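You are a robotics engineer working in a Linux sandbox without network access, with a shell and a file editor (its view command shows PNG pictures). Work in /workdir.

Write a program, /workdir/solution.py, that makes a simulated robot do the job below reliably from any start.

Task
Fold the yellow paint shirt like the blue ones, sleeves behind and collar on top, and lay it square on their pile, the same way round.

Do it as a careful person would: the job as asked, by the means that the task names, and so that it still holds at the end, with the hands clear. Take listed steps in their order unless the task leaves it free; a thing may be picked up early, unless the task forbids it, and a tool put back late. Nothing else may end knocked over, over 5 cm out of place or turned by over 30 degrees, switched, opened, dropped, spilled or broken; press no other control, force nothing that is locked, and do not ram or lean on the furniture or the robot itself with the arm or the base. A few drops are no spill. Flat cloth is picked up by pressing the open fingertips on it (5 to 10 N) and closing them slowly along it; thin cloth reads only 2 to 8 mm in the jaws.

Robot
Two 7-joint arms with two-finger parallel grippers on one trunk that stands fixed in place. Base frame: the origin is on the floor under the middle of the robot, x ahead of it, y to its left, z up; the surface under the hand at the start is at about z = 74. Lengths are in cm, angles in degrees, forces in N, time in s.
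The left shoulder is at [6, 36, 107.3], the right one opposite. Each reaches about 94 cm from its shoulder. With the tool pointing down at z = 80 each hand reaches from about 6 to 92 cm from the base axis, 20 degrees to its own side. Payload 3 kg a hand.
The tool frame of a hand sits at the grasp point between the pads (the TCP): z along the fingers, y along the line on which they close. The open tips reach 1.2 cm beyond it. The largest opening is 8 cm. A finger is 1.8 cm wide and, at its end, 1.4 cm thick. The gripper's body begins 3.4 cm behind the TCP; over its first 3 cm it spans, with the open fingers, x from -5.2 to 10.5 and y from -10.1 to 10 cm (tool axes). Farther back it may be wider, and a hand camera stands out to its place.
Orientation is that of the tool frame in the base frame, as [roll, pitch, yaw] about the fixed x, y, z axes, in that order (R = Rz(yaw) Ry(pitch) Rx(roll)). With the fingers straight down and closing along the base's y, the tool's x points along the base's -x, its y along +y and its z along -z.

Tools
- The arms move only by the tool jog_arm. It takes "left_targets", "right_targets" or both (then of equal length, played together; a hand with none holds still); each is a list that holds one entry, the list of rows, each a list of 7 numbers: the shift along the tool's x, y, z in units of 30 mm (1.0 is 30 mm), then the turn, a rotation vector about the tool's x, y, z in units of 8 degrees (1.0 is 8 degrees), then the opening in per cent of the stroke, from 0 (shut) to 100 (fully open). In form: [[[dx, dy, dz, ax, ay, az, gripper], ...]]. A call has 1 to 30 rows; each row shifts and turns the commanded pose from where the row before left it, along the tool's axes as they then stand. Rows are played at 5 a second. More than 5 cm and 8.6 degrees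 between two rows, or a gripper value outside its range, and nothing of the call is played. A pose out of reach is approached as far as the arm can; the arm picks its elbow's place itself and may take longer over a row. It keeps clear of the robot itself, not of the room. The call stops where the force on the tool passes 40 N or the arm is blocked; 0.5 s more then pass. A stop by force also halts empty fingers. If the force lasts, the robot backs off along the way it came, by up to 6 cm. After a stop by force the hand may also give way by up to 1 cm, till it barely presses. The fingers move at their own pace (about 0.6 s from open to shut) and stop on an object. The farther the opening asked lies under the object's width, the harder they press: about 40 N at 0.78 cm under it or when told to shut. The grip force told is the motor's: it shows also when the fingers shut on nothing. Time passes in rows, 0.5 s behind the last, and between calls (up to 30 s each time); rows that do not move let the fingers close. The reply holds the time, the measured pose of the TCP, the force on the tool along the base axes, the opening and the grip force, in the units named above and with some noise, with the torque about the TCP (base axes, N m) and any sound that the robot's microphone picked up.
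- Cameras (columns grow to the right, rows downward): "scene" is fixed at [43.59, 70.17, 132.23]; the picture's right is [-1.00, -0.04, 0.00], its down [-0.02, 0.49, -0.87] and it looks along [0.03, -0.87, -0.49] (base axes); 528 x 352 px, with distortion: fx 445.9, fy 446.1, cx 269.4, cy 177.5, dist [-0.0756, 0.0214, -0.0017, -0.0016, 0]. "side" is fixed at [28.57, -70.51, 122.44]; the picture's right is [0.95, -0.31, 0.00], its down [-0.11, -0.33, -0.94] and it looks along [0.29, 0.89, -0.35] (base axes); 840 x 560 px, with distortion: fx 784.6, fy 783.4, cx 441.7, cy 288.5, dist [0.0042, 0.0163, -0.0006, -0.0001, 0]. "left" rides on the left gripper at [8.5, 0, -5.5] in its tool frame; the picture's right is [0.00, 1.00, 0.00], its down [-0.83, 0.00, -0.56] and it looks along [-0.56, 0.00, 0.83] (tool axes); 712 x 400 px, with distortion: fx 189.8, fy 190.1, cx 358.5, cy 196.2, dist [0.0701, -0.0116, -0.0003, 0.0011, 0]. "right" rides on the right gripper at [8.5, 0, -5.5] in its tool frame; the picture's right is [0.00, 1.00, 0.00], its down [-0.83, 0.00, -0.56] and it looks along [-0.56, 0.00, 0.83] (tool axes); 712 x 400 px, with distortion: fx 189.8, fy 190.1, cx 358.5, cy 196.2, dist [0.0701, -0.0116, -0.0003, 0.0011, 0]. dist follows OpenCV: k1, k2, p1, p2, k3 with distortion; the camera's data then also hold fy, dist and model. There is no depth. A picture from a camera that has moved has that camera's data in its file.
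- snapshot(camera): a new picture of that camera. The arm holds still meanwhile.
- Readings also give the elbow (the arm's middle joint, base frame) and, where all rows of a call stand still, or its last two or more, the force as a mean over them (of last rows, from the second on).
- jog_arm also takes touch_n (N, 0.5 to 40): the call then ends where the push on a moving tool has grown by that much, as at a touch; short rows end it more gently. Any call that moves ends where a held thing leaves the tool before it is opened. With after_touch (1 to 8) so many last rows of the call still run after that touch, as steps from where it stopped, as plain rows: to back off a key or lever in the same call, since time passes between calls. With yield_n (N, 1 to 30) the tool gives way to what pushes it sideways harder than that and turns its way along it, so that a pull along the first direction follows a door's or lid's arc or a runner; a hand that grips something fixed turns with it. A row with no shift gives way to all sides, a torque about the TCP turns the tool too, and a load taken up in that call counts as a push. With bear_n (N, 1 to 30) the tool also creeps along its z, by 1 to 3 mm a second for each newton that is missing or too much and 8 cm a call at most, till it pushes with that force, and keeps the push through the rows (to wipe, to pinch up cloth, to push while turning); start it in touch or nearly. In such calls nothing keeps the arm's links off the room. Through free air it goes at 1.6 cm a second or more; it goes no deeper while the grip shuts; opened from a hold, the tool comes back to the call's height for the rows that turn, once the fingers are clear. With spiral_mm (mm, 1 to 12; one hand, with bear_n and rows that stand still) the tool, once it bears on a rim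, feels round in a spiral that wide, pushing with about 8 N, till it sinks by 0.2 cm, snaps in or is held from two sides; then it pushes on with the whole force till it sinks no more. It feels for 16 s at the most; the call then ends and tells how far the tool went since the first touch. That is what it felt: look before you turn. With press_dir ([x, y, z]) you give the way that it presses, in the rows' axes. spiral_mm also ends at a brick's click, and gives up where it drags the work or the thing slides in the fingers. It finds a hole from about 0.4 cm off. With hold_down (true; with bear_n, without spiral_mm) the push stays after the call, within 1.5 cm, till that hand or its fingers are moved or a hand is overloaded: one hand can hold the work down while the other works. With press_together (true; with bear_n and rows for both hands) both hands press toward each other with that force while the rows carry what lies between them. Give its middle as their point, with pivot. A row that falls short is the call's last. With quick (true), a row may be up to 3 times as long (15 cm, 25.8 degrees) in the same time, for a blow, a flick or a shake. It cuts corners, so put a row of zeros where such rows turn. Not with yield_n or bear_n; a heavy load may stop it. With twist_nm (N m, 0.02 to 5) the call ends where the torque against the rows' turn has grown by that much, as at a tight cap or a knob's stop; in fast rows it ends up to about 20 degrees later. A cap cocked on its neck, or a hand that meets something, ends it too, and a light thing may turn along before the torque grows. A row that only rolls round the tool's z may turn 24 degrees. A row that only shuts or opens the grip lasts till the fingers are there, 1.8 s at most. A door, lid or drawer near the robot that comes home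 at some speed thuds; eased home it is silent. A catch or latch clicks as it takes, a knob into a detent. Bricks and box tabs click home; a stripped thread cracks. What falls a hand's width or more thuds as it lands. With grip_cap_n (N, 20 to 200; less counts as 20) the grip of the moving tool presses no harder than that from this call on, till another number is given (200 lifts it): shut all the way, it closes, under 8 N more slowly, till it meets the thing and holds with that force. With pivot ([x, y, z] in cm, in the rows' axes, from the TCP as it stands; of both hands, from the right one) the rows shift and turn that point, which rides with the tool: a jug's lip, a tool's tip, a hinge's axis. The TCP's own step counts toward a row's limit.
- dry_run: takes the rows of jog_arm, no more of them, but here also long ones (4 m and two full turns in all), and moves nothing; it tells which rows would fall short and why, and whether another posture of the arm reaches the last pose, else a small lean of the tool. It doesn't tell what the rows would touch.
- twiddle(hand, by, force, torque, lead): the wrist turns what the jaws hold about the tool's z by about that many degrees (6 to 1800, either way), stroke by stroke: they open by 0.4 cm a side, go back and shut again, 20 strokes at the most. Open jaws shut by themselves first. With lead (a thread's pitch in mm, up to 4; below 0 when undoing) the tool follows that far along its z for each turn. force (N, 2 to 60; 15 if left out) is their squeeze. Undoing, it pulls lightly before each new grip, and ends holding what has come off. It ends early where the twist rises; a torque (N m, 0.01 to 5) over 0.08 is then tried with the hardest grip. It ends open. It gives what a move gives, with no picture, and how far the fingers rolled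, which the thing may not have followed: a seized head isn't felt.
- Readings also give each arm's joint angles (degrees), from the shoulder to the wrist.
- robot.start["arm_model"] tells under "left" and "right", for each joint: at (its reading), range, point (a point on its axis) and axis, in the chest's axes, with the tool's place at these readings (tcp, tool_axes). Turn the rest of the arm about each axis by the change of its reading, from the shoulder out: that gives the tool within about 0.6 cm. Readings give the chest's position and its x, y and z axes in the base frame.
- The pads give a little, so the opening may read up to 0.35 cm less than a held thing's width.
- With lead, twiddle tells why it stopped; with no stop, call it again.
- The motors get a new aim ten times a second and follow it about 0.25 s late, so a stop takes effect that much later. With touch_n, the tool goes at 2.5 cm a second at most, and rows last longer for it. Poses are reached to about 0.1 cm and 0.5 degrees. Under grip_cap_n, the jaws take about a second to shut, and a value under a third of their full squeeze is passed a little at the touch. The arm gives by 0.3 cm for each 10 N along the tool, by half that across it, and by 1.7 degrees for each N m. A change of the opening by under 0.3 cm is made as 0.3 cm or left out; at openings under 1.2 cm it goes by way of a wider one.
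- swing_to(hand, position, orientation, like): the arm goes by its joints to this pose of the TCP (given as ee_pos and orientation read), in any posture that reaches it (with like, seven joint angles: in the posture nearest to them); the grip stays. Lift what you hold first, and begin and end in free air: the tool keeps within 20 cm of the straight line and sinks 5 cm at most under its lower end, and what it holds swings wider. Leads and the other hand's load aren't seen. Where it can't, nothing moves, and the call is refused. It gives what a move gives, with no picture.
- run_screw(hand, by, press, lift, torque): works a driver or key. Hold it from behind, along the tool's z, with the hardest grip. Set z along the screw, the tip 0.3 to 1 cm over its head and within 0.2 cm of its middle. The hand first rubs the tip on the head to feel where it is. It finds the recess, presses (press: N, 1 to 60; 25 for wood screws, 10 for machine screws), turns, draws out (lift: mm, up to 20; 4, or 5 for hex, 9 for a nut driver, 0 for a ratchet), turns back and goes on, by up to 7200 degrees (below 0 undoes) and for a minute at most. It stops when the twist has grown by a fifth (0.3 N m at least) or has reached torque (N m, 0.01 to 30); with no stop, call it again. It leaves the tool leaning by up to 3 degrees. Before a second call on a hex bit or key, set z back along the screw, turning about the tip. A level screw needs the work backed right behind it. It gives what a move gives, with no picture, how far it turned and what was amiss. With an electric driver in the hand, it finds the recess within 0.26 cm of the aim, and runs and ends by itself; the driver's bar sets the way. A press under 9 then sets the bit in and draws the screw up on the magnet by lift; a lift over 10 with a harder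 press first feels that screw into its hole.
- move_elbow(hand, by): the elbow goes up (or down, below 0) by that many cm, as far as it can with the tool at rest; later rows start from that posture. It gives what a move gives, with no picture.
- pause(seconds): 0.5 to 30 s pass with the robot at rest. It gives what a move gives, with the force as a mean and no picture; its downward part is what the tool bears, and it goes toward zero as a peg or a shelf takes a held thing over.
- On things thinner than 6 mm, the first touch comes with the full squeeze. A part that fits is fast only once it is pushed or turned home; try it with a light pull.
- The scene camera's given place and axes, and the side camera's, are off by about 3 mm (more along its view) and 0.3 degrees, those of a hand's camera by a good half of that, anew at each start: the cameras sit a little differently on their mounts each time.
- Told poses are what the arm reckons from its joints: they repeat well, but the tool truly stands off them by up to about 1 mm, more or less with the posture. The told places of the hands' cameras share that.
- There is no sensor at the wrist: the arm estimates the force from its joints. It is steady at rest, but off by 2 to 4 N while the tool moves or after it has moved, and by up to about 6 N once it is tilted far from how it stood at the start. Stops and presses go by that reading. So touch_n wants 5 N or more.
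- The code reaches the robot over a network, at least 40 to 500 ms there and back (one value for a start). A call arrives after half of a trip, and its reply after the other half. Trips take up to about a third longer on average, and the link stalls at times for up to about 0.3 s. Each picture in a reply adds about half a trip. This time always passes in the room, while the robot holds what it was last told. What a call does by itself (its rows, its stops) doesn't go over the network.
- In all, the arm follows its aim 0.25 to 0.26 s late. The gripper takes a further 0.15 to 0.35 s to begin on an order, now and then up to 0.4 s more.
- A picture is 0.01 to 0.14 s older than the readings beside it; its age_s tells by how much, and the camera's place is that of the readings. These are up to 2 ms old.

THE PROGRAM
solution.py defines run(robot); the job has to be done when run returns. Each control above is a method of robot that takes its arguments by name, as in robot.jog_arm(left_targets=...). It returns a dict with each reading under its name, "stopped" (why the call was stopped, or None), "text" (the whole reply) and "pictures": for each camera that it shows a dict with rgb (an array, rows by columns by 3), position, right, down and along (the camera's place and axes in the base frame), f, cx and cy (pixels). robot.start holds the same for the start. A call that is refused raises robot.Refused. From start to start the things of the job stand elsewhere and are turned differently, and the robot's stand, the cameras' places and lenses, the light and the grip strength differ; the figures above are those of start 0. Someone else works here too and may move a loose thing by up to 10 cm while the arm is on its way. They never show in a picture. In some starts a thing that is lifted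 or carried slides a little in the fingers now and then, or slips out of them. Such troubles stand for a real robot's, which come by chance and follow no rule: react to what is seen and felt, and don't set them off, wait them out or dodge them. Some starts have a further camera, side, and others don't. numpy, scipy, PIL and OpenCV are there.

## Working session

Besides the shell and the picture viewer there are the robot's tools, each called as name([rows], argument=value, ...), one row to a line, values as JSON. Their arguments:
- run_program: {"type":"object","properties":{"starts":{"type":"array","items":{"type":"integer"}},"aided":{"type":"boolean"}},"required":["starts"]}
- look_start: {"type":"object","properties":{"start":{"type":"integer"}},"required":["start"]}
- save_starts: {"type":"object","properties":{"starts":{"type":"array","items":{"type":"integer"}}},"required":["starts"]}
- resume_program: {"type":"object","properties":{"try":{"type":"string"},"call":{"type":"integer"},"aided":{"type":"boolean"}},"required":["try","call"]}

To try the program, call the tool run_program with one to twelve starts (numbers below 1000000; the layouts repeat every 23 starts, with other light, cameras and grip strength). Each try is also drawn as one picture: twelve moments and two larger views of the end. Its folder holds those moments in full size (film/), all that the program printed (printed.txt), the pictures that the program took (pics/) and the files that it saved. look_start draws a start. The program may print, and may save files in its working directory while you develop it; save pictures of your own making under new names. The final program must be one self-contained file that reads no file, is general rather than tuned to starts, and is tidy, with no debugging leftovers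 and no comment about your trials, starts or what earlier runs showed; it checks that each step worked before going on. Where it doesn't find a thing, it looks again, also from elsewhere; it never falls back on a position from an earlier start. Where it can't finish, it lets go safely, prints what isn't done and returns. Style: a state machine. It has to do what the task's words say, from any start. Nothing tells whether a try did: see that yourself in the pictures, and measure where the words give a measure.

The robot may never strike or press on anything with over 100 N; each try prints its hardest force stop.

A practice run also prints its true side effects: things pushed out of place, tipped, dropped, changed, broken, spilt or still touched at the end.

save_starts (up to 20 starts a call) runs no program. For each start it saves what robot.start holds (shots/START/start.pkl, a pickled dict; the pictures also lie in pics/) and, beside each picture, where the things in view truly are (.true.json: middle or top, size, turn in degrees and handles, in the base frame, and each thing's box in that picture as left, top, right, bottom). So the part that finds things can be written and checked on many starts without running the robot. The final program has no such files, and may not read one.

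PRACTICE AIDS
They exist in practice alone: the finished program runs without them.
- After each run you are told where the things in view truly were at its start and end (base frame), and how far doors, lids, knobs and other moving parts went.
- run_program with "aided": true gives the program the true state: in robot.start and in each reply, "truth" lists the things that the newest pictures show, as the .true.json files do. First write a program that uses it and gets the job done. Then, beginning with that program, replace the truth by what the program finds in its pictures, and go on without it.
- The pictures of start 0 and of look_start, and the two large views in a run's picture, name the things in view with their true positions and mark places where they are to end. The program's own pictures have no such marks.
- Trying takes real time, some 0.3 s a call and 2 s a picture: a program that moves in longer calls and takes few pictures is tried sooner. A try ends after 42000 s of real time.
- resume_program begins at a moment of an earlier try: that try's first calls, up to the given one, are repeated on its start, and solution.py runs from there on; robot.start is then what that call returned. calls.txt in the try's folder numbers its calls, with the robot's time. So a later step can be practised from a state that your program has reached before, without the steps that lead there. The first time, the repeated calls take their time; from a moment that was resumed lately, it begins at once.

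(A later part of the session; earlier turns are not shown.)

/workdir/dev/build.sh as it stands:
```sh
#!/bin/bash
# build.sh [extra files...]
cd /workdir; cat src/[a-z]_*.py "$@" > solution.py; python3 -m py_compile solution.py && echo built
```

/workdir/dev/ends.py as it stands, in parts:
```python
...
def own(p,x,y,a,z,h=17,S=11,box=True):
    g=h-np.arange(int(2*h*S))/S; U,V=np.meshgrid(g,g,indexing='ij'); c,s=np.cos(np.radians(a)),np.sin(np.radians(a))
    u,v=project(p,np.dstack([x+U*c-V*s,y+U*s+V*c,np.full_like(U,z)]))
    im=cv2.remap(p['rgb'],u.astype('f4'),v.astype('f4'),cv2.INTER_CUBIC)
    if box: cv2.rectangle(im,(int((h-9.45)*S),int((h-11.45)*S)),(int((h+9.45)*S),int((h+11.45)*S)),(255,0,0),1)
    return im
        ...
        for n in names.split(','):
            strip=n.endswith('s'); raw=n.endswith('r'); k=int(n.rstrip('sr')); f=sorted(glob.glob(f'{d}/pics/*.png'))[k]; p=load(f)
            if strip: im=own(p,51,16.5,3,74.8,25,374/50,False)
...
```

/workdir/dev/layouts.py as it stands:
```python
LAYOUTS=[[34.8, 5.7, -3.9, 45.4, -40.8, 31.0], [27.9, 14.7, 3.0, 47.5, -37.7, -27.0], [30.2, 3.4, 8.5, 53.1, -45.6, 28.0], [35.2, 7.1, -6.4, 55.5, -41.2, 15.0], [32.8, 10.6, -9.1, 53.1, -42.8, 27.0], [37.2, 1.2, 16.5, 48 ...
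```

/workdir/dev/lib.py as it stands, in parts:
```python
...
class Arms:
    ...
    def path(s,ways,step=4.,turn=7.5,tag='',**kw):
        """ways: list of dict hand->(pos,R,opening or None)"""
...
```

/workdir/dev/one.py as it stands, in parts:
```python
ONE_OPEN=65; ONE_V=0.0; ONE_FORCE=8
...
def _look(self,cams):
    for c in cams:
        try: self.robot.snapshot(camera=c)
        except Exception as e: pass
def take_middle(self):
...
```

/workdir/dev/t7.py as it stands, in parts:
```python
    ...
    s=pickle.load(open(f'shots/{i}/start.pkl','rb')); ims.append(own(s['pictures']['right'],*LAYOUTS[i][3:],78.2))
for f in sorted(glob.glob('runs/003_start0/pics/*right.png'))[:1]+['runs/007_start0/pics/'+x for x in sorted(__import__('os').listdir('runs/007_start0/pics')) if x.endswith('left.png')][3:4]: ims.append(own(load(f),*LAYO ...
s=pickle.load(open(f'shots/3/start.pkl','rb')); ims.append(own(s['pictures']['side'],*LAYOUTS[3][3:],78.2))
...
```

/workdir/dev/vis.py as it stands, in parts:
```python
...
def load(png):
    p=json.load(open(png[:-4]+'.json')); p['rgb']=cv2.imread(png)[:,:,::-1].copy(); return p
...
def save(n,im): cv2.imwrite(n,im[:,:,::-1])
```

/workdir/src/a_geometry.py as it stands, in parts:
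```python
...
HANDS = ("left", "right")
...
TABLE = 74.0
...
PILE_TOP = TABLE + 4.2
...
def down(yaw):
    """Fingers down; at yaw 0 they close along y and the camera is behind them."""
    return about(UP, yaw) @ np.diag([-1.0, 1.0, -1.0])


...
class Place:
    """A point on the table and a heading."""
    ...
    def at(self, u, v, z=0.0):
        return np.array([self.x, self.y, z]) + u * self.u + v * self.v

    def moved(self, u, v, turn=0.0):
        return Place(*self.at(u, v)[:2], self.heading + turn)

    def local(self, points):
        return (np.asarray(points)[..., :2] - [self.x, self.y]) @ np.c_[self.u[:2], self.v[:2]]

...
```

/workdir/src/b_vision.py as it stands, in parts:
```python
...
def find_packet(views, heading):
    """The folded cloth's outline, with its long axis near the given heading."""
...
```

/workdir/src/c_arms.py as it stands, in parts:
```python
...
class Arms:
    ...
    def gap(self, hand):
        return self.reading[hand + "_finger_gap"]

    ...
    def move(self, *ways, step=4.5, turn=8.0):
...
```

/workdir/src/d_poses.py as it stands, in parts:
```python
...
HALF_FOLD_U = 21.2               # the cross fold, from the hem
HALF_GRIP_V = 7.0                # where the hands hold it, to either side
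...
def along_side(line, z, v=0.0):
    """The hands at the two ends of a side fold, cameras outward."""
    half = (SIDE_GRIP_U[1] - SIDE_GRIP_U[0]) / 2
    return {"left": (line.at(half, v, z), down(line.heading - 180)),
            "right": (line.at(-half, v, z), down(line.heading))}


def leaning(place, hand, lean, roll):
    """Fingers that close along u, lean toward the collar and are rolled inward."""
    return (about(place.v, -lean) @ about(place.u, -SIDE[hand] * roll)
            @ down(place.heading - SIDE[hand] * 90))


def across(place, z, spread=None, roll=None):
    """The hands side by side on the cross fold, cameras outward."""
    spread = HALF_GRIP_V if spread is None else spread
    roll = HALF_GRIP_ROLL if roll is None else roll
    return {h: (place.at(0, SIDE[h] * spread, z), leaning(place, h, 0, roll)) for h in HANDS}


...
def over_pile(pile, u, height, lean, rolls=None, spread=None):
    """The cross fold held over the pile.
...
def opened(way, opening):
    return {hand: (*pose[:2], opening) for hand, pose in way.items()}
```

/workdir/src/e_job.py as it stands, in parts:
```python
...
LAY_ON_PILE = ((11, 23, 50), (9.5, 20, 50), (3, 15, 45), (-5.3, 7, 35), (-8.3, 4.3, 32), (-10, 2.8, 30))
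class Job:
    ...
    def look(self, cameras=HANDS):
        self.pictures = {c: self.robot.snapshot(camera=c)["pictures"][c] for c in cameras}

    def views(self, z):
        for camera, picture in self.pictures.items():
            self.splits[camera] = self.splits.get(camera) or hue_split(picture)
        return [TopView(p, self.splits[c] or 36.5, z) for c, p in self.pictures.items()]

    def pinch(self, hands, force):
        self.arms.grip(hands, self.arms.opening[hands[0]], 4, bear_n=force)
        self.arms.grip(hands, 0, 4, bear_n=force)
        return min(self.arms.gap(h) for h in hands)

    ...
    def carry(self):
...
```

View /workdir/dev/m1.png

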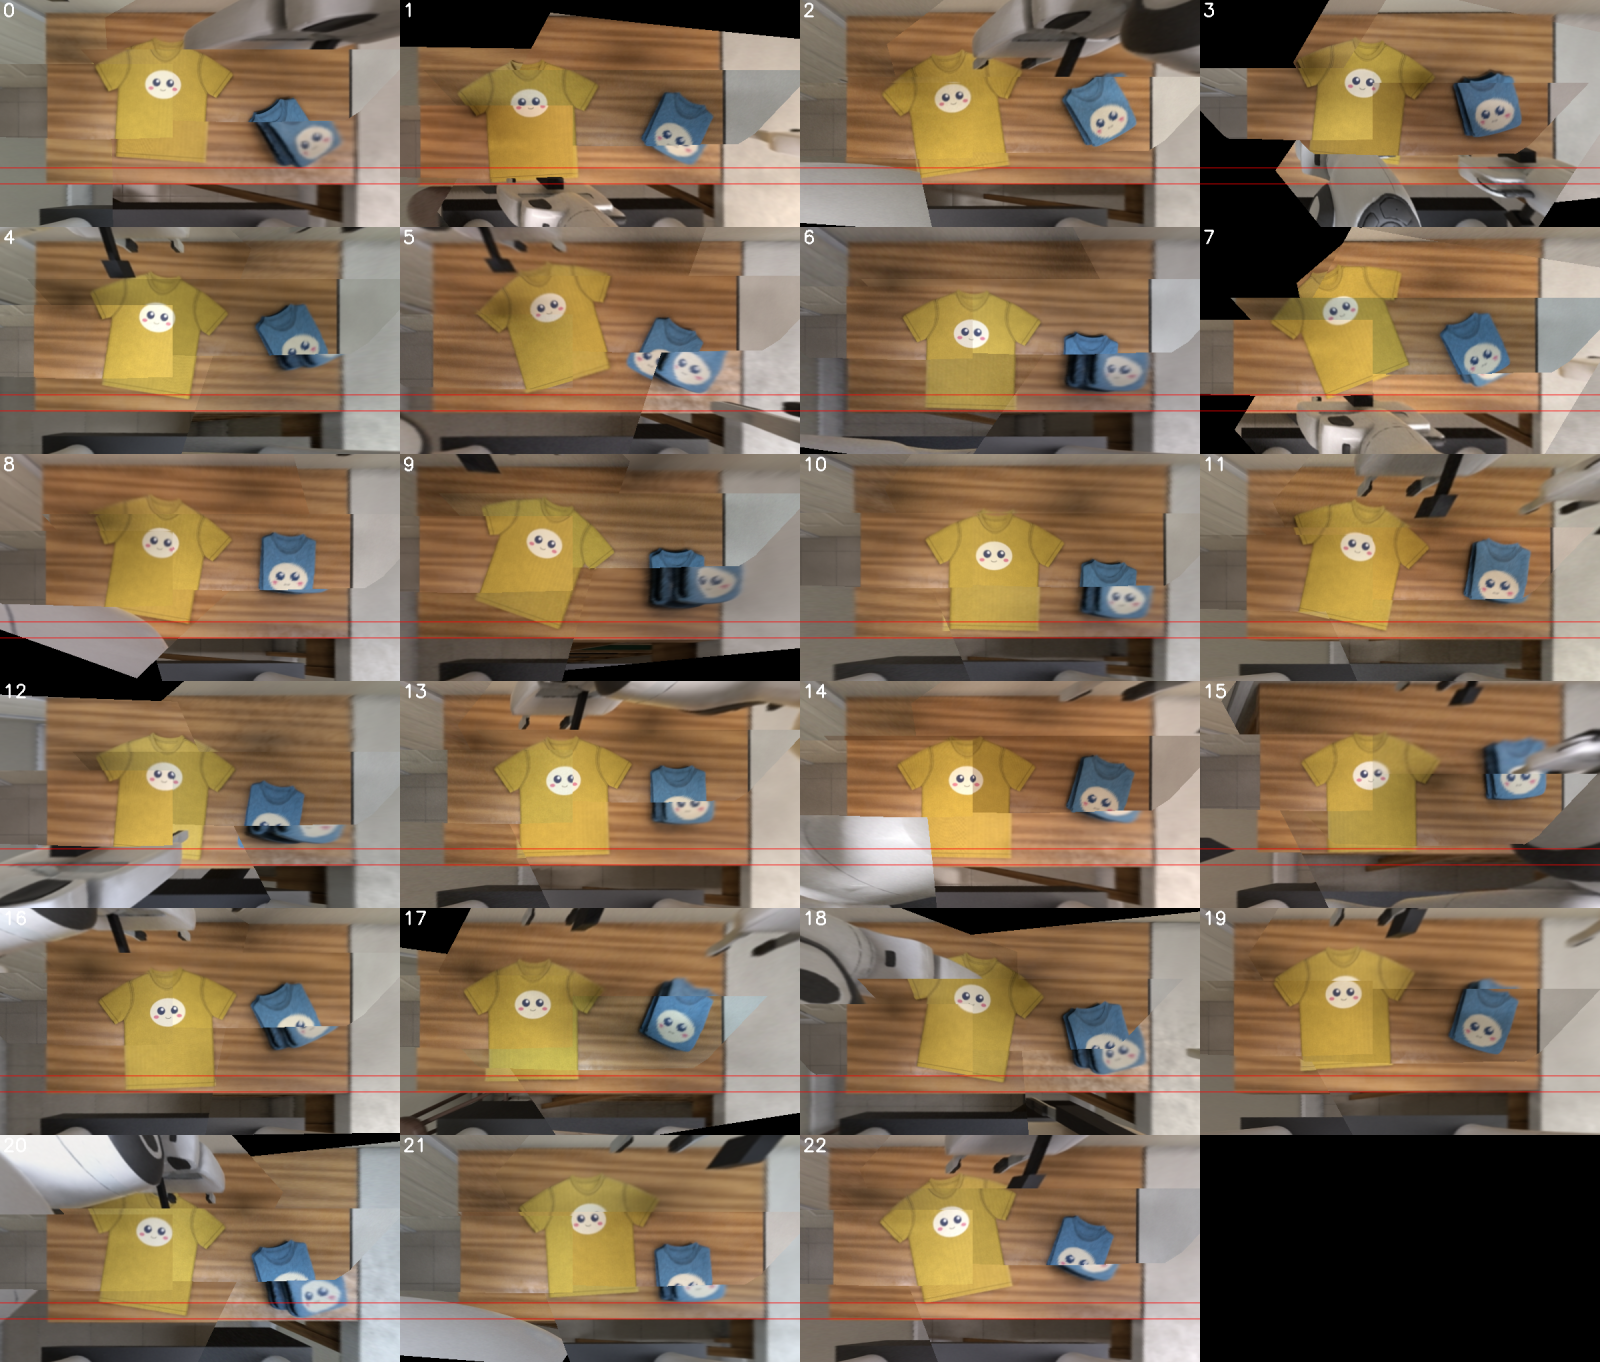

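```bash
cd /workdir && cat > dev/exp.py <<'EOF'

SIDE_FOLD_V=8.5; HALF_GRIP_V=5.2; ARCH=5.5; BX=49.5; TWO_OPEN=65; SOLO=False; RIGHT_END=-10; ONE_OPEN=100; SHIFT=0.7
def fold_sides(self):
    arms,line=self.arms,self.line
    board=Place(BX,33,3); far=33-RIGHT_END
    def held(right,height): return along_side(board,TABLE+height,-right)
    arms.move(along_side(line,TABLE+6),along_side(line,TABLE+26,-4),held(3,37),held(0,37),step=3)
    arms.move(held(2,35.5),held(8,32),held(far-6,8),held(far,3.5),step=2.2)
    end=far+1.6-4*SIDE_FOLD_V
    arms.move(held(far-(ARCH-2.5),ARCH),held(end+ARCH-3.5,ARCH),held(end+1,4.2),held(end,2.6),step=2.2)
    arms.move(opened(held(end-0.3,2.7),30))
    middle=board.moved(1.5,-end-SIDE_FOLD_V)
    arms.move(held(end-1.7,4),held(end-1.7,12),opened(across(middle,TABLE+30,17,0),65))
    self.look()
    self.strip=find_packet(self.views(TABLE+0.7),board.heading)
    print("strip",self.strip)
    return (lambda: take_middle(self)) if SOLO else self.take_two
def take_two(self):
    arms,strip=self.arms,self.strip
    self.line=line=strip.place.moved(HALF_FOLD_U-strip.length/2,0)
    arms.move(opened(across(line,TABLE+7),TWO_OPEN),across(line,TABLE+2.6))
    self.pinch(HANDS,8); print("gap",arms.gap("left"),arms.gap("right"))
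    self.carry()
    pile=self.pile.moved(SHIFT,0)
    arms.move(*[over_pile(pile,*point) for point in LAY_ON_PILE],step=2)
    arms.move(opened(over_pile(pile,-10.3,2.9,30),35))
    arms.move(over_pile(pile,-11.5,4,28,(30,27)),over_pile(pile,-10,9,25,(32,25),9),step=2)
    arms.move({"left":(pile.at(-5,24,PILE_TOP+20),leaning(pile,"left",20,20),100),"right":(pile.at(-3,-10,PILE_TOP+20),leaning(pile,"right",0,10),100)},
              {"left":(np.array([45,25,104]),down(-45)),"right":(pile.at(0,0,PILE_TOP+29),down(pile.heading))})
    self.look(("right",))
    packet=find_packet(self.views(PILE_TOP+1.3),pile.heading)
    print("packet",packet,self.pile.local([packet.place.x,packet.place.y]))
    _look(self,("side","scene"))
Job.fold_sides=fold_sides; Job.take_two=take_two
EOF
cat > dev/var.py <<'EOF'

VARIANTS={15:dict(ARCH=14,SOLO=True,BX=52,RIGHT_END=-6),14:dict(ARCH=9.5,SOLO=True),6:dict(ARCH=5.5,SOLO=True,SIDE_FOLD_V=8.2),
 22:dict(ARCH=5.5,TWO_OPEN=95),11:dict(ARCH=5.5),1:dict(ARCH=5.5,TWO_OPEN=95),
 5:dict(ARCH=14,TWO_OPEN=95),0:dict(ARCH=14),8:dict(ARCH=14,TWO_OPEN=80),
 7:dict(ARCH=9.5,TWO_OPEN=95),20:dict(ARCH=9.5),18:dict(ARCH=9.5,TWO_OPEN=80)}
_run2=run
def run(robot):
    b=max([t for t in robot.start['truth'] if 'blue' in t['name']],key=lambda t:t['centre'][2])
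    i=int(np.argmin([np.hypot(L[3]-b['centre'][0],L[4]-b['centre'][1])+abs(L[5]-b['yaw']-90) for L in LAYOUTS]))
    print('layout',i,VARIANTS.get(i)); globals().update(VARIANTS.get(i,{}))
    _run2(robot)
EOF
sed -i 's/^        print("shirt", self.shirt, match.*$//' src/e_job.py
dev/build.sh dev/one.py dev/exp.py dev/debug.py dev/layouts.py dev/var.py
```

```text
built
```

run_program(starts=[15,14,6,22,11,1,5,0,8,7,20,18], aided=true)

```text
start 15: the program crashed; ended at 23 s after 7 calls; force stops 0; side effects: paint shirt is still touched; picture: runs/014_start15/film.png
truly, at the start (base frame, cm): yellow paint shirt middle [54.2, 0.7, 74.2], its own corners (two of the hem, then the upper outer ends) [[30.8, 17.0, 74.2], [31.3, -16.3, 74.2], [66.1, -24.3, 74.3], [65.3, 26.1, 74.3]], the middle of its top edge [74.5, 1.0, 74.2], 100% lying open; folded blue paint shirt middle [60.7, -50.6, 77.1], turned -85.0 degrees; folded blue paint shirt middle [61.9, -49.9, 75.0], turned -87.0 degrees
truly, at the end (base frame, cm): yellow paint shirt middle [54.9, 31.7, 98.4], its own corners (two of the hem, then the upper outer ends) [[31.5, 31.5, 103.2], [32.0, 29.3, 85.9], [66.6, 30.9, 77.5], [66.4, 33.2, 93.7]], the middle of its top edge [74.7, 33.2, 102.8], 13% lying open; door lever middle [97.2, 61.1, 102.1], turned to -0.0 degrees (shut 0.0, open 40.0)
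truly, parts that move: door lever turns from 0 (shut) to 40 (open) degrees: -0 at the start, -0 to -0 on the way, -0 at the end
layout 15 {'ARCH': 14, 'SOLO': True, 'BX': 52, 'RIGHT_END': -6}
Traceback (most recent call last):
  File "solution.py", line 683, in run
    _run2(robot)
    ~~~~~^^^^^^^
  File "solution.py", line 671, in run
    def run(robot): _run(_Spy(robot))
                    ~~~~^^^^^^^^^^^^^
  File "solution.py", line 576, in run
    state = state()
  File "solution.py", line 618, in fold_sides
    arms.move(along_side(line,TABLE+6),along_side(line,TABLE+26,-4),held(3,37),held(0,37),step=3)
    ~~~~~~~~~^^^^^^^^^^^^^^^^^^^^^^^^^^^^^^^^^^^^^^^^^^^^^^^^^^^^^^^^^^^^^^^^^^^^^^^^^^^^^^^^^^^^
  File "solution.py", line 382, in move
    raise Trouble(f"a move ended {miss:.1f} cm short ({self.reading['stopped'] or 'no stop'})")
<run_path>.Trouble: a move ended 1.2 cm short (stopped in row 21 (left hand): the arm was blocked (arm near the other arm); the commanded pose is now the measured one)

start 14: the program ran to its end; ended at 82 s after 33 calls; force stops 0; side effects: none; picture: runs/014_start14/film.png
truly, at the start (base frame, cm): yellow paint shirt middle [52.3, 2.6, 74.2], its own corners (two of the hem, then the upper outer ends) [[29.4, 19.7, 74.2], [28.9, -13.6, 74.2], [63.4, -22.8, 74.3], [64.2, 27.6, 74.3]], the middle of its top edge [72.6, 2.3, 74.2], 100% lying open; folded blue paint shirt middle [54.1, -46.3, 77.1], turned -107.0 degrees; folded blue paint shirt middle [55.1, -46.2, 75.0], turned -109.0 degrees
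truly, at the end (base frame, cm): yellow paint shirt middle [54.2, -46.1, 80.3], its own corners (two of the hem, then the upper outer ends) [[61.7, -44.2, 79.5], [58.6, -51.6, 79.0], [61.3, -43.8, 80.6], [64.3, -48.3, 78.3]], the middle of its top edge [61.0, -50.6, 79.4], 23% lying open; folded blue paint shirt middle [54.1, -46.3, 77.1], turned -107.0 degrees; folded blue paint shirt middle [55.1, -46.2, 75.0], turned -109.0 degrees
truly, parts that move: door lever turns from 0 (shut) to 40 (open) degrees: -0 at the start, -0 to -0 on the way, -0 at the end
layout 14 {'ARCH': 9.5, 'SOLO': True}
strip 43.6 by 18.0 cm at (51.3, 15.2) at 4.5 degrees, fill 0.99, print 96 cm2 at [7.1, 0.4]
gap 0.39
packet 21.1 by 16.9 cm at (53.8, -45.8) at -10.7 degrees, fill 0.95, print 60 cm2 at [-3.5, 0.5] [-0.26312349  0.37867867]

start 6: the program ran to its end; ended at 71 s after 33 calls; force stops 0; side effects: none; picture: runs/014_start6/film.png
truly, at the start (base frame, cm): yellow paint shirt middle [49.6, 0.6, 74.2], its own corners (two of the hem, then the upper outer ends) [[27.0, 18.0, 74.2], [26.0, -15.3, 74.2], [60.3, -25.0, 74.3], [61.9, 25.5, 74.3]], the middle of its top edge [69.9, 0.0, 74.2], 100% lying open; folded blue paint shirt middle [43.7, -43.1, 77.1], turned -94.0 degrees; folded blue paint shirt middle [44.6, -43.2, 75.0], turned -97.0 degrees
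truly, at the end (base frame, cm): yellow paint shirt middle [42.0, -42.3, 79.8], its own corners (two of the hem, then the upper outer ends) [[49.1, -41.4, 79.2], [49.4, -42.8, 79.6], [47.2, -40.6, 80.3], [46.6, -49.2, 80.7]], the middle of its top edge [52.9, -43.5, 78.3], 25% lying open; folded blue paint shirt middle [43.6, -43.1, 77.1], turned -94.0 degrees; folded blue paint shirt middle [44.6, -43.2, 75.0], turned -97.0 degrees
truly, parts that move: door lever turns from 0 (shut) to 40 (open) degrees: -0 at the start, -0 to -0 on the way, -0 at the end
layout 6 {'ARCH': 5.5, 'SOLO': True, 'SIDE_FOLD_V': 8.2}
strip 43.4 by 17.2 cm at (51.3, 14.6) at 2.5 degrees, fill 1.00, print 106 cm2 at [7.1, -0.2]
gap 0.6
packet 21.6 by 17.2 cm at (42.4, -42.4) at -5.1 degrees, fill 0.98, print 110 cm2 at [-2.7, 0.0] [-1.27055227 -0.12389469]

start 22: the program crashed; ended at 71 s after 21 calls; force stops 0; side effects: paint shirt is still touched; picture: runs/014_start22/film.png
truly, at the start (base frame, cm): yellow paint shirt middle [57.1, 7.4, 74.2], its own corners (two of the hem, then the upper outer ends) [[31.2, 19.3, 74.2], [37.6, -13.4, 74.2], [73.3, -15.1, 74.3], [63.4, 34.4, 74.3]], the middle of its top edge [77.0, 11.4, 74.2], 100% lying open; folded blue paint shirt middle [51.5, -39.3, 77.1], turned -110.0 degrees; folded blue paint shirt middle [52.4, -38.9, 75.0], turned -113.0 degrees
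truly, at the end (base frame, cm): yellow paint shirt middle [63.6, -43.8, 93.1], its own corners (two of the hem, then the upper outer ends) [[61.4, -42.6, 82.4], [62.0, -44.4, 83.0], [59.6, -44.2, 86.6], [65.0, -49.8, 90.5]], the middle of its top edge [64.6, -42.0, 82.3], 9% lying open; folded blue paint shirt middle [51.5, -39.3, 77.1], turned -110.0 degrees; folded blue paint shirt middle [52.4, -38.9, 75.0], turned -113.0 degrees
truly, parts that move: door lever turns from 0 (shut) to 40 (open) degrees: -0 at the start, -0 to -0 on the way, -0 at the end
layout 22 {'ARCH': 5.5, 'TWO_OPEN': 95}
strip 43.3 by 18.2 cm at (51.4, 15.7) at 2.5 degrees, fill 1.00, print 105 cm2 at [7.0, 0.5]
gap 0.84 0.8
pile (51.7, -38.8) at -20.0 degrees 0.8340659340659341
Traceback (most recent call last):
  File "solution.py", line 683, in run
    _run2(robot)
    ~~~~~^^^^^^^
  File "solution.py", line 671, in run
    def run(robot): _run(_Spy(robot))
                    ~~~~^^^^^^^^^^^^^
  File "solution.py", line 576, in run
    state = state()
  File "solution.py", line 636, in take_two
    arms.move(*[over_pile(pile,*point) for point in LAY_ON_PILE],step=2)
    ~~~~~~~~~^^^^^^^^^^^^^^^^^^^^^^^^^^^^^^^^^^^^^^^^^^^^^^^^^^^^^^^^^^^
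  File "solution.py", line 382, in move
    raise Trouble(f"a move ended {miss:.1f} cm short ({self.reading['stopped'] or 'no stop'})")
<run_path>.Trouble: a move ended 29.2 cm short (no stop)

start 11: the program crashed; ended at 54 s after 21 calls; force stops 0; side effects: paint shirt is still touched; picture: runs/014_start11/film.png
truly, at the start (base frame, cm): yellow paint shirt middle [54.7, 6.6, 74.2], its own corners (two of the hem, then the upper outer ends) [[35.6, 27.8, 74.2], [28.5, -4.8, 74.2], [60.5, -20.5, 74.3], [71.3, 28.8, 74.3]], the middle of its top edge [74.5, 2.2, 74.2], 100% lying open; folded blue paint shirt middle [50.0, -44.2, 77.1], turned -100.0 degrees; folded blue paint shirt middle [51.0, -44.4, 75.0], turned -103.0 degrees
truly, at the end (base frame, cm): yellow paint shirt middle [61.8, -45.4, 92.2], its own corners (two of the hem, then the upper outer ends) [[58.5, -43.5, 82.8], [59.0, -46.8, 82.1], [59.4, -46.7, 85.6], [64.3, -49.1, 87.7]], the middle of its top edge [61.4, -43.9, 81.2], 9% lying open; folded blue paint shirt middle [50.0, -44.2, 77.1], turned -100.0 degrees; folded blue paint shirt middle [51.0, -44.4, 75.0], turned -103.0 degrees
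truly, parts that move: door lever turns from 0 (shut) to 40 (open) degrees: -0 at the start, -0 to -0 on the way, -0 at the end
layout 11 {'ARCH': 5.5}
strip 43.7 by 17.3 cm at (51.2, 15.1) at 3.0 degrees, fill 1.00, print 97 cm2 at [7.1, -0.1]
gap 0.67 0.72
pile (49.9, -44.1) at -8.6 degrees 0.7328616352201258
Traceback (most recent call last):
  File "solution.py", line 683, in run
    _run2(robot)
    ~~~~~^^^^^^^
  File "solution.py", line 671, in run
    def run(robot): _run(_Spy(robot))
                    ~~~~^^^^^^^^^^^^^
  File "solution.py", line 576, in run
    state = state()
  File "solution.py", line 636, in take_two
    arms.move(*[over_pile(pile,*point) for point in LAY_ON_PILE],step=2)
    ~~~~~~~~~^^^^^^^^^^^^^^^^^^^^^^^^^^^^^^^^^^^^^^^^^^^^^^^^^^^^^^^^^^^
  File "solution.py", line 382, in move
    raise Trouble(f"a move ended {miss:.1f} cm short ({self.reading['stopped'] or 'no stop'})")
<run_path>.Trouble: a move ended 29.2 cm short (no stop)

start 1: the program ran to its end; ended at 77 s after 27 calls; force stops 0; side effects: none; picture: runs/014_start1/film.png
truly, at the start (base frame, cm): yellow paint shirt middle [51.0, 15.9, 74.2], its own corners (two of the hem, then the upper outer ends) [[27.0, 31.3, 74.2], [28.7, -2.0, 74.2], [63.7, -8.8, 74.3], [61.2, 41.6, 74.3]], the middle of its top edge [71.3, 16.9, 74.2], 100% lying open; folded blue paint shirt middle [47.5, -37.7, 77.1], turned -117.0 degrees; folded blue paint shirt middle [48.4, -37.3, 75.0], turned -119.0 degrees
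truly, at the end (base frame, cm): yellow paint shirt middle [45.8, -37.2, 79.6], its own corners (two of the hem, then the upper outer ends) [[54.5, -39.2, 79.1], [52.0, -41.1, 79.6], [50.1, -38.7, 79.0], [46.5, -44.4, 80.1]], the middle of its top edge [56.1, -42.6, 78.3], 27% lying open; folded blue paint shirt middle [47.5, -37.7, 77.1], turned -117.0 degrees; folded blue paint shirt middle [48.4, -37.3, 75.0], turned -119.0 degrees
layout 1 {'ARCH': 5.5, 'TWO_OPEN': 95}
strip 43.3 by 17.5 cm at (51.6, 15.7) at 3.0 degrees, fill 1.00, print 102 cm2 at [7.0, -0.1]
gap 0.82 0.78
pile (47.5, -37.6) at -25.9 degrees 0.7254194762427474
packet 22.0 by 17.7 cm at (46.2, -37.3) at -28.9 degrees, fill 0.98, print 112 cm2 at [-3.0, -0.2] [-1.26581311 -0.32303773]

start 5: the program ran to its end; ended at 69 s after 27 calls; force stops 0; side effects: none; picture: runs/014_start5/film.png
truly, at the start (base frame, cm): yellow paint shirt middle [59.4, 7.8, 74.2], its own corners (two of the hem, then the upper outer ends) [[32.5, 17.2, 74.2], [41.9, -14.8, 74.2], [77.6, -13.2, 74.3], [63.2, 35.2, 74.3]], the middle of its top edge [78.8, 13.5, 74.2], 100% lying open; folded blue paint shirt middle [48.1, -35.0, 77.1], turned -117.0 degrees; folded blue paint shirt middle [49.0, -34.6, 75.0], turned -119.0 degrees
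truly, at the end (base frame, cm): yellow paint shirt middle [46.1, -34.2, 79.5], its own corners (two of the hem, then the upper outer ends) [[54.1, -37.2, 79.2], [52.0, -40.1, 79.4], [50.9, -35.1, 79.6], [48.8, -40.9, 80.5]], the middle of its top edge [56.0, -39.3, 78.3], 28% lying open; folded blue paint shirt middle [48.1, -35.0, 77.1], turned -117.0 degrees; folded blue paint shirt middle [49.0, -34.6, 75.0], turned -119.0 degrees
truly, parts that move: door lever turns from 0 (shut) to 40 (open) degrees: -0 at the start, -0 to -0 on the way, -0 at the end
layout 5 {'ARCH': 14, 'TWO_OPEN': 95}
strip 43.5 by 18.6 cm at (51.4, 15.3) at 3.5 degrees, fill 1.00, print 105 cm2 at [7.0, 0.4]
gap 0.88 0.8
pile (48.1, -34.9) at -24.8 degrees 0.710764430577223
packet 21.6 by 18.8 cm at (46.5, -34.6) at -27.3 degrees, fill 0.96, print 104 cm2 at [-3.1, 0.1] [-1.61618645 -0.42781556]

start 0: the program crashed; ended at 64 s after 23 calls; force stops 0; side effects: none; picture: runs/014_start0/film.png
truly, at the start (base frame, cm): yellow paint shirt middle [57.9, 4.1, 74.2], its own corners (two of the hem, then the upper outer ends) [[35.9, 22.3, 74.2], [33.7, -11.0, 74.2], [67.6, -21.9, 74.3], [71.1, 28.5, 74.3]], the middle of its top edge [78.1, 2.7, 74.2], 100% lying open; folded blue paint shirt middle [45.4, -40.8, 77.1], turned -59.0 degrees; folded blue paint shirt middle [45.9, -40.3, 75.0], turned -61.0 degrees
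truly, at the end (base frame, cm): yellow paint shirt middle [45.2, -41.1, 79.6], its own corners (two of the hem, then the upper outer ends) [[51.9, -32.1, 78.6], [55.9, -39.1, 78.6], [49.2, -40.5, 80.1], [51.0, -42.9, 80.2]], the middle of its top edge [54.6, -35.7, 78.3], 27% lying open; folded blue paint shirt middle [45.4, -40.8, 77.1], turned -59.0 degrees; folded blue paint shirt middle [45.9, -40.3, 75.0], turned -61.0 degrees
truly, parts that move: door lever turns from 0 (shut) to 40 (open) degrees: -0 at the start, -0 to -0 on the way, -0 at the end
layout 0 {'ARCH': 14}
strip 43.1 by 18.7 cm at (51.3, 15.6) at 2.5 degrees, fill 1.00, print 104 cm2 at [6.9, 0.1]
gap 1.28 1.25
pile (45.6, -40.9) at 30.9 degrees 0.7597993101285669
Traceback (most recent call last):
  File "solution.py", line 683, in run
    _run2(robot)
    ~~~~~^^^^^^^
  File "solution.py", line 671, in run
    def run(robot): _run(_Spy(robot))
                    ~~~~^^^^^^^^^^^^^
  File "solution.py", line 576, in run
    state = state()
  File "solution.py", line 638, in take_two
    arms.move(over_pile(pile,-11.5,4,28,(30,27)),over_pile(pile,-10,9,25,(32,25),9),step=2)
    ~~~~~~~~~^^^^^^^^^^^^^^^^^^^^^^^^^^^^^^^^^^^^^^^^^^^^^^^^^^^^^^^^^^^^^^^^^^^^^^^^^^^^^^
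  File "solution.py", line 382, in move
    raise Trouble(f"a move ended {miss:.1f} cm short ({self.reading['stopped'] or 'no stop'})")
<run_path>.Trouble: a move ended 6.3 cm short (no stop)

start 8: the program ran to its end; ended at 68 s after 27 calls; force stops 0; side effects: none; picture: runs/014_start8/film.png
truly, at the start (base frame, cm): yellow paint shirt middle [56.1, 5.5, 74.2], its own corners (two of the hem, then the upper outer ends) [[36.0, 25.8, 74.2], [30.5, -7.0, 74.2], [63.2, -21.3, 74.3], [71.6, 28.5, 74.3]], the middle of its top edge [76.1, 2.1, 74.2], 100% lying open; folded blue paint shirt middle [52.9, -41.6, 77.1], turned -93.0 degrees; folded blue paint shirt middle [53.9, -41.6, 75.0], turned -96.0 degrees
truly, at the end (base frame, cm): yellow paint shirt middle [51.9, -41.0, 79.7], its own corners (two of the hem, then the upper outer ends) [[60.0, -38.8, 79.1], [59.7, -42.0, 78.6], [57.2, -39.7, 79.8], [56.0, -47.2, 80.5]], the middle of its top edge [62.8, -42.0, 78.3], 26% lying open; folded blue paint shirt middle [52.9, -41.6, 77.1], turned -93.0 degrees; folded blue paint shirt middle [53.9, -41.6, 75.0], turned -96.0 degrees
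layout 8 {'ARCH': 14, 'TWO_OPEN': 80}
strip 43.3 by 18.1 cm at (51.3, 15.4) at 3.5 degrees, fill 0.99, print 100 cm2 at [7.0, -0.1]
gap 0.82 0.85
pile (53.1, -41.2) at -3.4 degrees 0.7738733060195399
packet 21.4 by 17.6 cm at (52.7, -41.3) at -1.9 degrees, fill 0.98, print 113 cm2 at [-2.9, -0.1] [-0.41879839 -0.13223344]

start 7: the program ran to its end; ended at 75 s after 27 calls; force stops 0; side effects: none; picture: runs/014_start7/film.png
truly, at the start (base frame, cm): yellow paint shirt middle [58.6, 10.4, 74.2], its own corners (two of the hem, then the upper outer ends) [[30.9, 17.4, 74.2], [43.1, -13.6, 74.2], [78.4, -9.0, 74.3], [60.0, 38.0, 74.3]], the middle of its top edge [77.5, 17.7, 74.2], 100% lying open; folded blue paint shirt middle [49.5, -37.3, 77.1], turned -65.0 degrees; folded blue paint shirt middle [50.2, -36.6, 75.0], turned -68.0 degrees
truly, at the end (base frame, cm): yellow paint shirt middle [48.2, -37.6, 79.6], its own corners (two of the hem, then the upper outer ends) [[54.9, -28.0, 79.4], [57.0, -35.8, 79.6], [50.0, -33.5, 78.6], [55.3, -41.4, 80.7]], the middle of its top edge [57.9, -32.8, 78.3], 27% lying open; folded blue paint shirt middle [49.5, -37.3, 77.1], turned -65.0 degrees; folded blue paint shirt middle [50.2, -36.6, 75.0], turned -68.0 degrees
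layout 7 {'ARCH': 9.5, 'TWO_OPEN': 95}
strip 43.1 by 17.7 cm at (51.6, 15.6) at 3.0 degrees, fill 1.00, print 103 cm2 at [6.9, 0.5]
gap 0.82 0.88
pile (49.6, -37.1) at 24.5 degrees 0.7431539187913125
packet 21.4 by 19.0 cm at (48.8, -37.2) at 24.5 degrees, fill 0.93, print 109 cm2 at [-3.7, 0.2] [-0.77282887  0.25368699]

start 20: the program crashed; ended at 74 s after 23 calls; force stops 0; side effects: none; picture: runs/014_start20/film.png
truly, at the start (base frame, cm): yellow paint shirt middle [53.5, 7.8, 74.2], its own corners (two of the hem, then the upper outer ends) [[33.3, 28.0, 74.2], [28.0, -4.9, 74.2], [60.8, -18.9, 74.3], [68.9, 30.9, 74.3]], the middle of its top edge [73.5, 4.6, 74.2], 100% lying open; folded blue paint shirt middle [42.6, -40.3, 77.1], turned -75.0 degrees; folded blue paint shirt middle [43.6, -39.1, 75.0], turned -78.0 degrees
truly, at the end (base frame, cm): yellow paint shirt middle [42.1, -39.8, 79.5], its own corners (two of the hem, then the upper outer ends) [[51.3, -32.2, 78.8], [52.4, -41.4, 78.6], [46.7, -35.9, 79.0], [49.3, -41.6, 79.7]], the middle of its top edge [52.2, -36.1, 78.5], 28% lying open; folded blue paint shirt middle [42.6, -40.3, 77.1], turned -75.0 degrees; folded blue paint shirt middle [43.6, -39.1, 75.0], turned -78.0 degrees
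layout 20 {'ARCH': 9.5}
strip 43.2 by 18.3 cm at (51.6, 15.9) at 3.0 degrees, fill 0.99, print 108 cm2 at [7.0, 0.3]
gap 0.62 0.68
pile (42.5, -39.6) at 16.4 degrees 0.6409005037783375
Traceback (most recent call last):
  File "solution.py", line 683, in run
    _run2(robot)
    ~~~~~^^^^^^^
  File "solution.py", line 671, in run
    def run(robot): _run(_Spy(robot))
                    ~~~~^^^^^^^^^^^^^
  File "solution.py", line 576, in run
    state = state()
  File "solution.py", line 638, in take_two
    arms.move(over_pile(pile,-11.5,4,28,(30,27)),over_pile(pile,-10,9,25,(32,25),9),step=2)
    ~~~~~~~~~^^^^^^^^^^^^^^^^^^^^^^^^^^^^^^^^^^^^^^^^^^^^^^^^^^^^^^^^^^^^^^^^^^^^^^^^^^^^^^
  File "solution.py", line 382, in move
    raise Trouble(f"a move ended {miss:.1f} cm short ({self.reading['stopped'] or 'no stop'})")
<run_path>.Trouble: a move ended 6.6 cm short (no stop)

start 18: the program ran to its end; ended at 66 s after 27 calls; force stops 0; side effects: none; picture: runs/014_start18/film.png
truly, at the start (base frame, cm): yellow paint shirt middle [55.5, 0.7, 74.2], its own corners (two of the hem, then the upper outer ends) [[35.6, 21.1, 74.2], [29.8, -11.7, 74.2], [62.5, -26.1, 74.3], [71.1, 23.6, 74.3]], the middle of its top edge [75.5, -2.8, 74.2], 100% lying open; folded blue paint shirt middle [47.0, -44.4, 77.1], turned -77.0 degrees; folded blue paint shirt middle [48.1, -43.2, 75.0], turned -80.0 degrees
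truly, at the end (base frame, cm): yellow paint shirt middle [45.8, -44.3, 79.7], its own corners (two of the hem, then the upper outer ends) [[53.1, -39.9, 78.9], [53.4, -43.5, 78.6], [51.3, -44.0, 79.9], [51.1, -48.3, 80.8]], the middle of its top edge [56.5, -41.5, 78.3], 26% lying open; folded blue paint shirt middle [47.0, -44.4, 77.1], turned -77.0 degrees; folded blue paint shirt middle [48.1, -43.2, 75.0], turned -80.0 degrees
layout 18 {'ARCH': 9.5, 'TWO_OPEN': 80}
strip 43.3 by 18.1 cm at (51.3, 15.3) at 3.0 degrees, fill 1.00, print 103 cm2 at [7.1, -0.0]
gap 0.72 0.88
pile (47.1, -44.1) at 13.8 degrees 0.764381402679275
packet 21.4 by 18.2 cm at (46.1, -44.0) at 15.2 degrees, fill 0.97, print 110 cm2 at [-3.0, -0.2] [-0.9819273   0.34705447]
```

```bash
cd /workdir && for s in 22 11 0 20 15; do echo "== $s"; grep -v " T " runs/014_start$s/log.txt | tail -3 | cut -c1-520; done
cat > dev/strips.py <<'EOF'
import sys,glob; sys.path.insert(0,'dev')
from ends import *
# strips.py run starts... : strip view and end view for each
run=sys.argv[1]; cols=[]
for s in sys.argv[2:]:
    d=f'runs/{run}_start{s}'; fs=sorted(glob.glob(d+'/pics/*.png')); L=LAYOUTS[int(s)%23]
    hand=[f for f in fs if f.endswith(('left.png','right.png'))]
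    a=own(load(hand[4]),51.3,17,3,74.8,25,374/50,False)[:374,77:297] if len(hand)>4 else np.zeros((374,220,3),'u1')
    b=own(load(hand[-1]),*L[3:],79.2)[:374,37:337]
    im=np.ascontiguousarray(np.hstack([a,b])); cv2.putText(im,d[5:],(4,14),0,.5,(255,255,255)); cols.append(im)
while len(cols)%4: cols.append(cols[0]*0)
save('dev/m1.png',np.vstack([np.hstack(cols[k:k+4]) for k in range(0,len(cols),4)]))
EOF
python3 dev/strips.py 014 6 22 11 1 14 7 20 18 5 0 8
```

```text
== 22
  [17] 61.2  | l [50.8, 20.8, 100.6] Fz0.2 g0.84 | r [51.2, 10.5, 100.5] Fz-0.3 g0.8
  [18] 66.5  | l [55.4, -34.8, 102.5] Fz-2.2 g0.8 | r [51.7, -44.6, 102.4] Fz0.8 g0.76
  [21] 70.8  | l [63.9, -37.9, 101.2] Fz-2.3 g0.8 | r [61.0, -47.7, 101.3] Fz1.1 g0.76
== 11
  [17] 46.3  | l [50.4, 20.4, 100.8] Fz-1.6 g0.67 | r [50.8, 9.9, 100.5] Fz-2.6 g0.72
  [18] 51.6  | l [52.8, -39.5, 102.2] Fz1.2 g0.64 | r [51.3, -49.9, 101.9] Fz-0.1 g0.7
  [21] 54.1  | l [60.4, -40.4, 101.5] Fz-0.4 g0.64 | r [60.6, -51.0, 101.3] Fz-0.2 g0.7
== 0
  [21] 60.3  | l [34.9, -41.4, 81.1] Fz1.8 g0.64 | r [40.4, -50.0, 81.0] Fz-2.3 g0.64
  [22] 62.4  | l [34.6, -41.4, 81.0] Fz1.5 g2.84 | r [39.9, -50.3, 81.2] Fz-1.9 g2.84
  [23] 63.6  | l [33.8, -41.7, 82.2] Fz-0.1 g2.84 | r [39.7, -51.5, 83.4] Fz-2.9 g2.84
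== 20
  [21] 70.2  | l [32.1, -37.2, 81.0] Fz1.6 g0.47 | r [35.2, -47.1, 81.0] Fz3.0 g0.64
  [22] 71.6  | l [31.9, -37.4, 81.1] Fz1.2 g2.77 | r [34.8, -47.2, 81.0] Fz0.3 g2.83
  [23] 73.9  | l [31.0, -37.6, 82.0] Fz-0.1 g2.77 | r [33.7, -47.6, 82.2] Fz-0.3 g2.83
== 15
  [6] 17.6 bear_n=7  | l [70.4, 9.3, 75.5] Fz7.2 g0.32 | r [32.8, 8.6, 75.5] Fz6.4 g0.4
  [7] 23.2 stopped in row 21 (left hand): the arm was blocked (arm near the other arm); the commanded pose is now the measured one | l [70.7, 33.2, 110.4] Fz-1.1 g0.32 | r [33.5, 30.9, 110.4] Fz-0.8 g0.4
      ['stopped in row 21 (left hand): the arm was blocked (arm near the other arm); the commanded pose is now the measured one']
```

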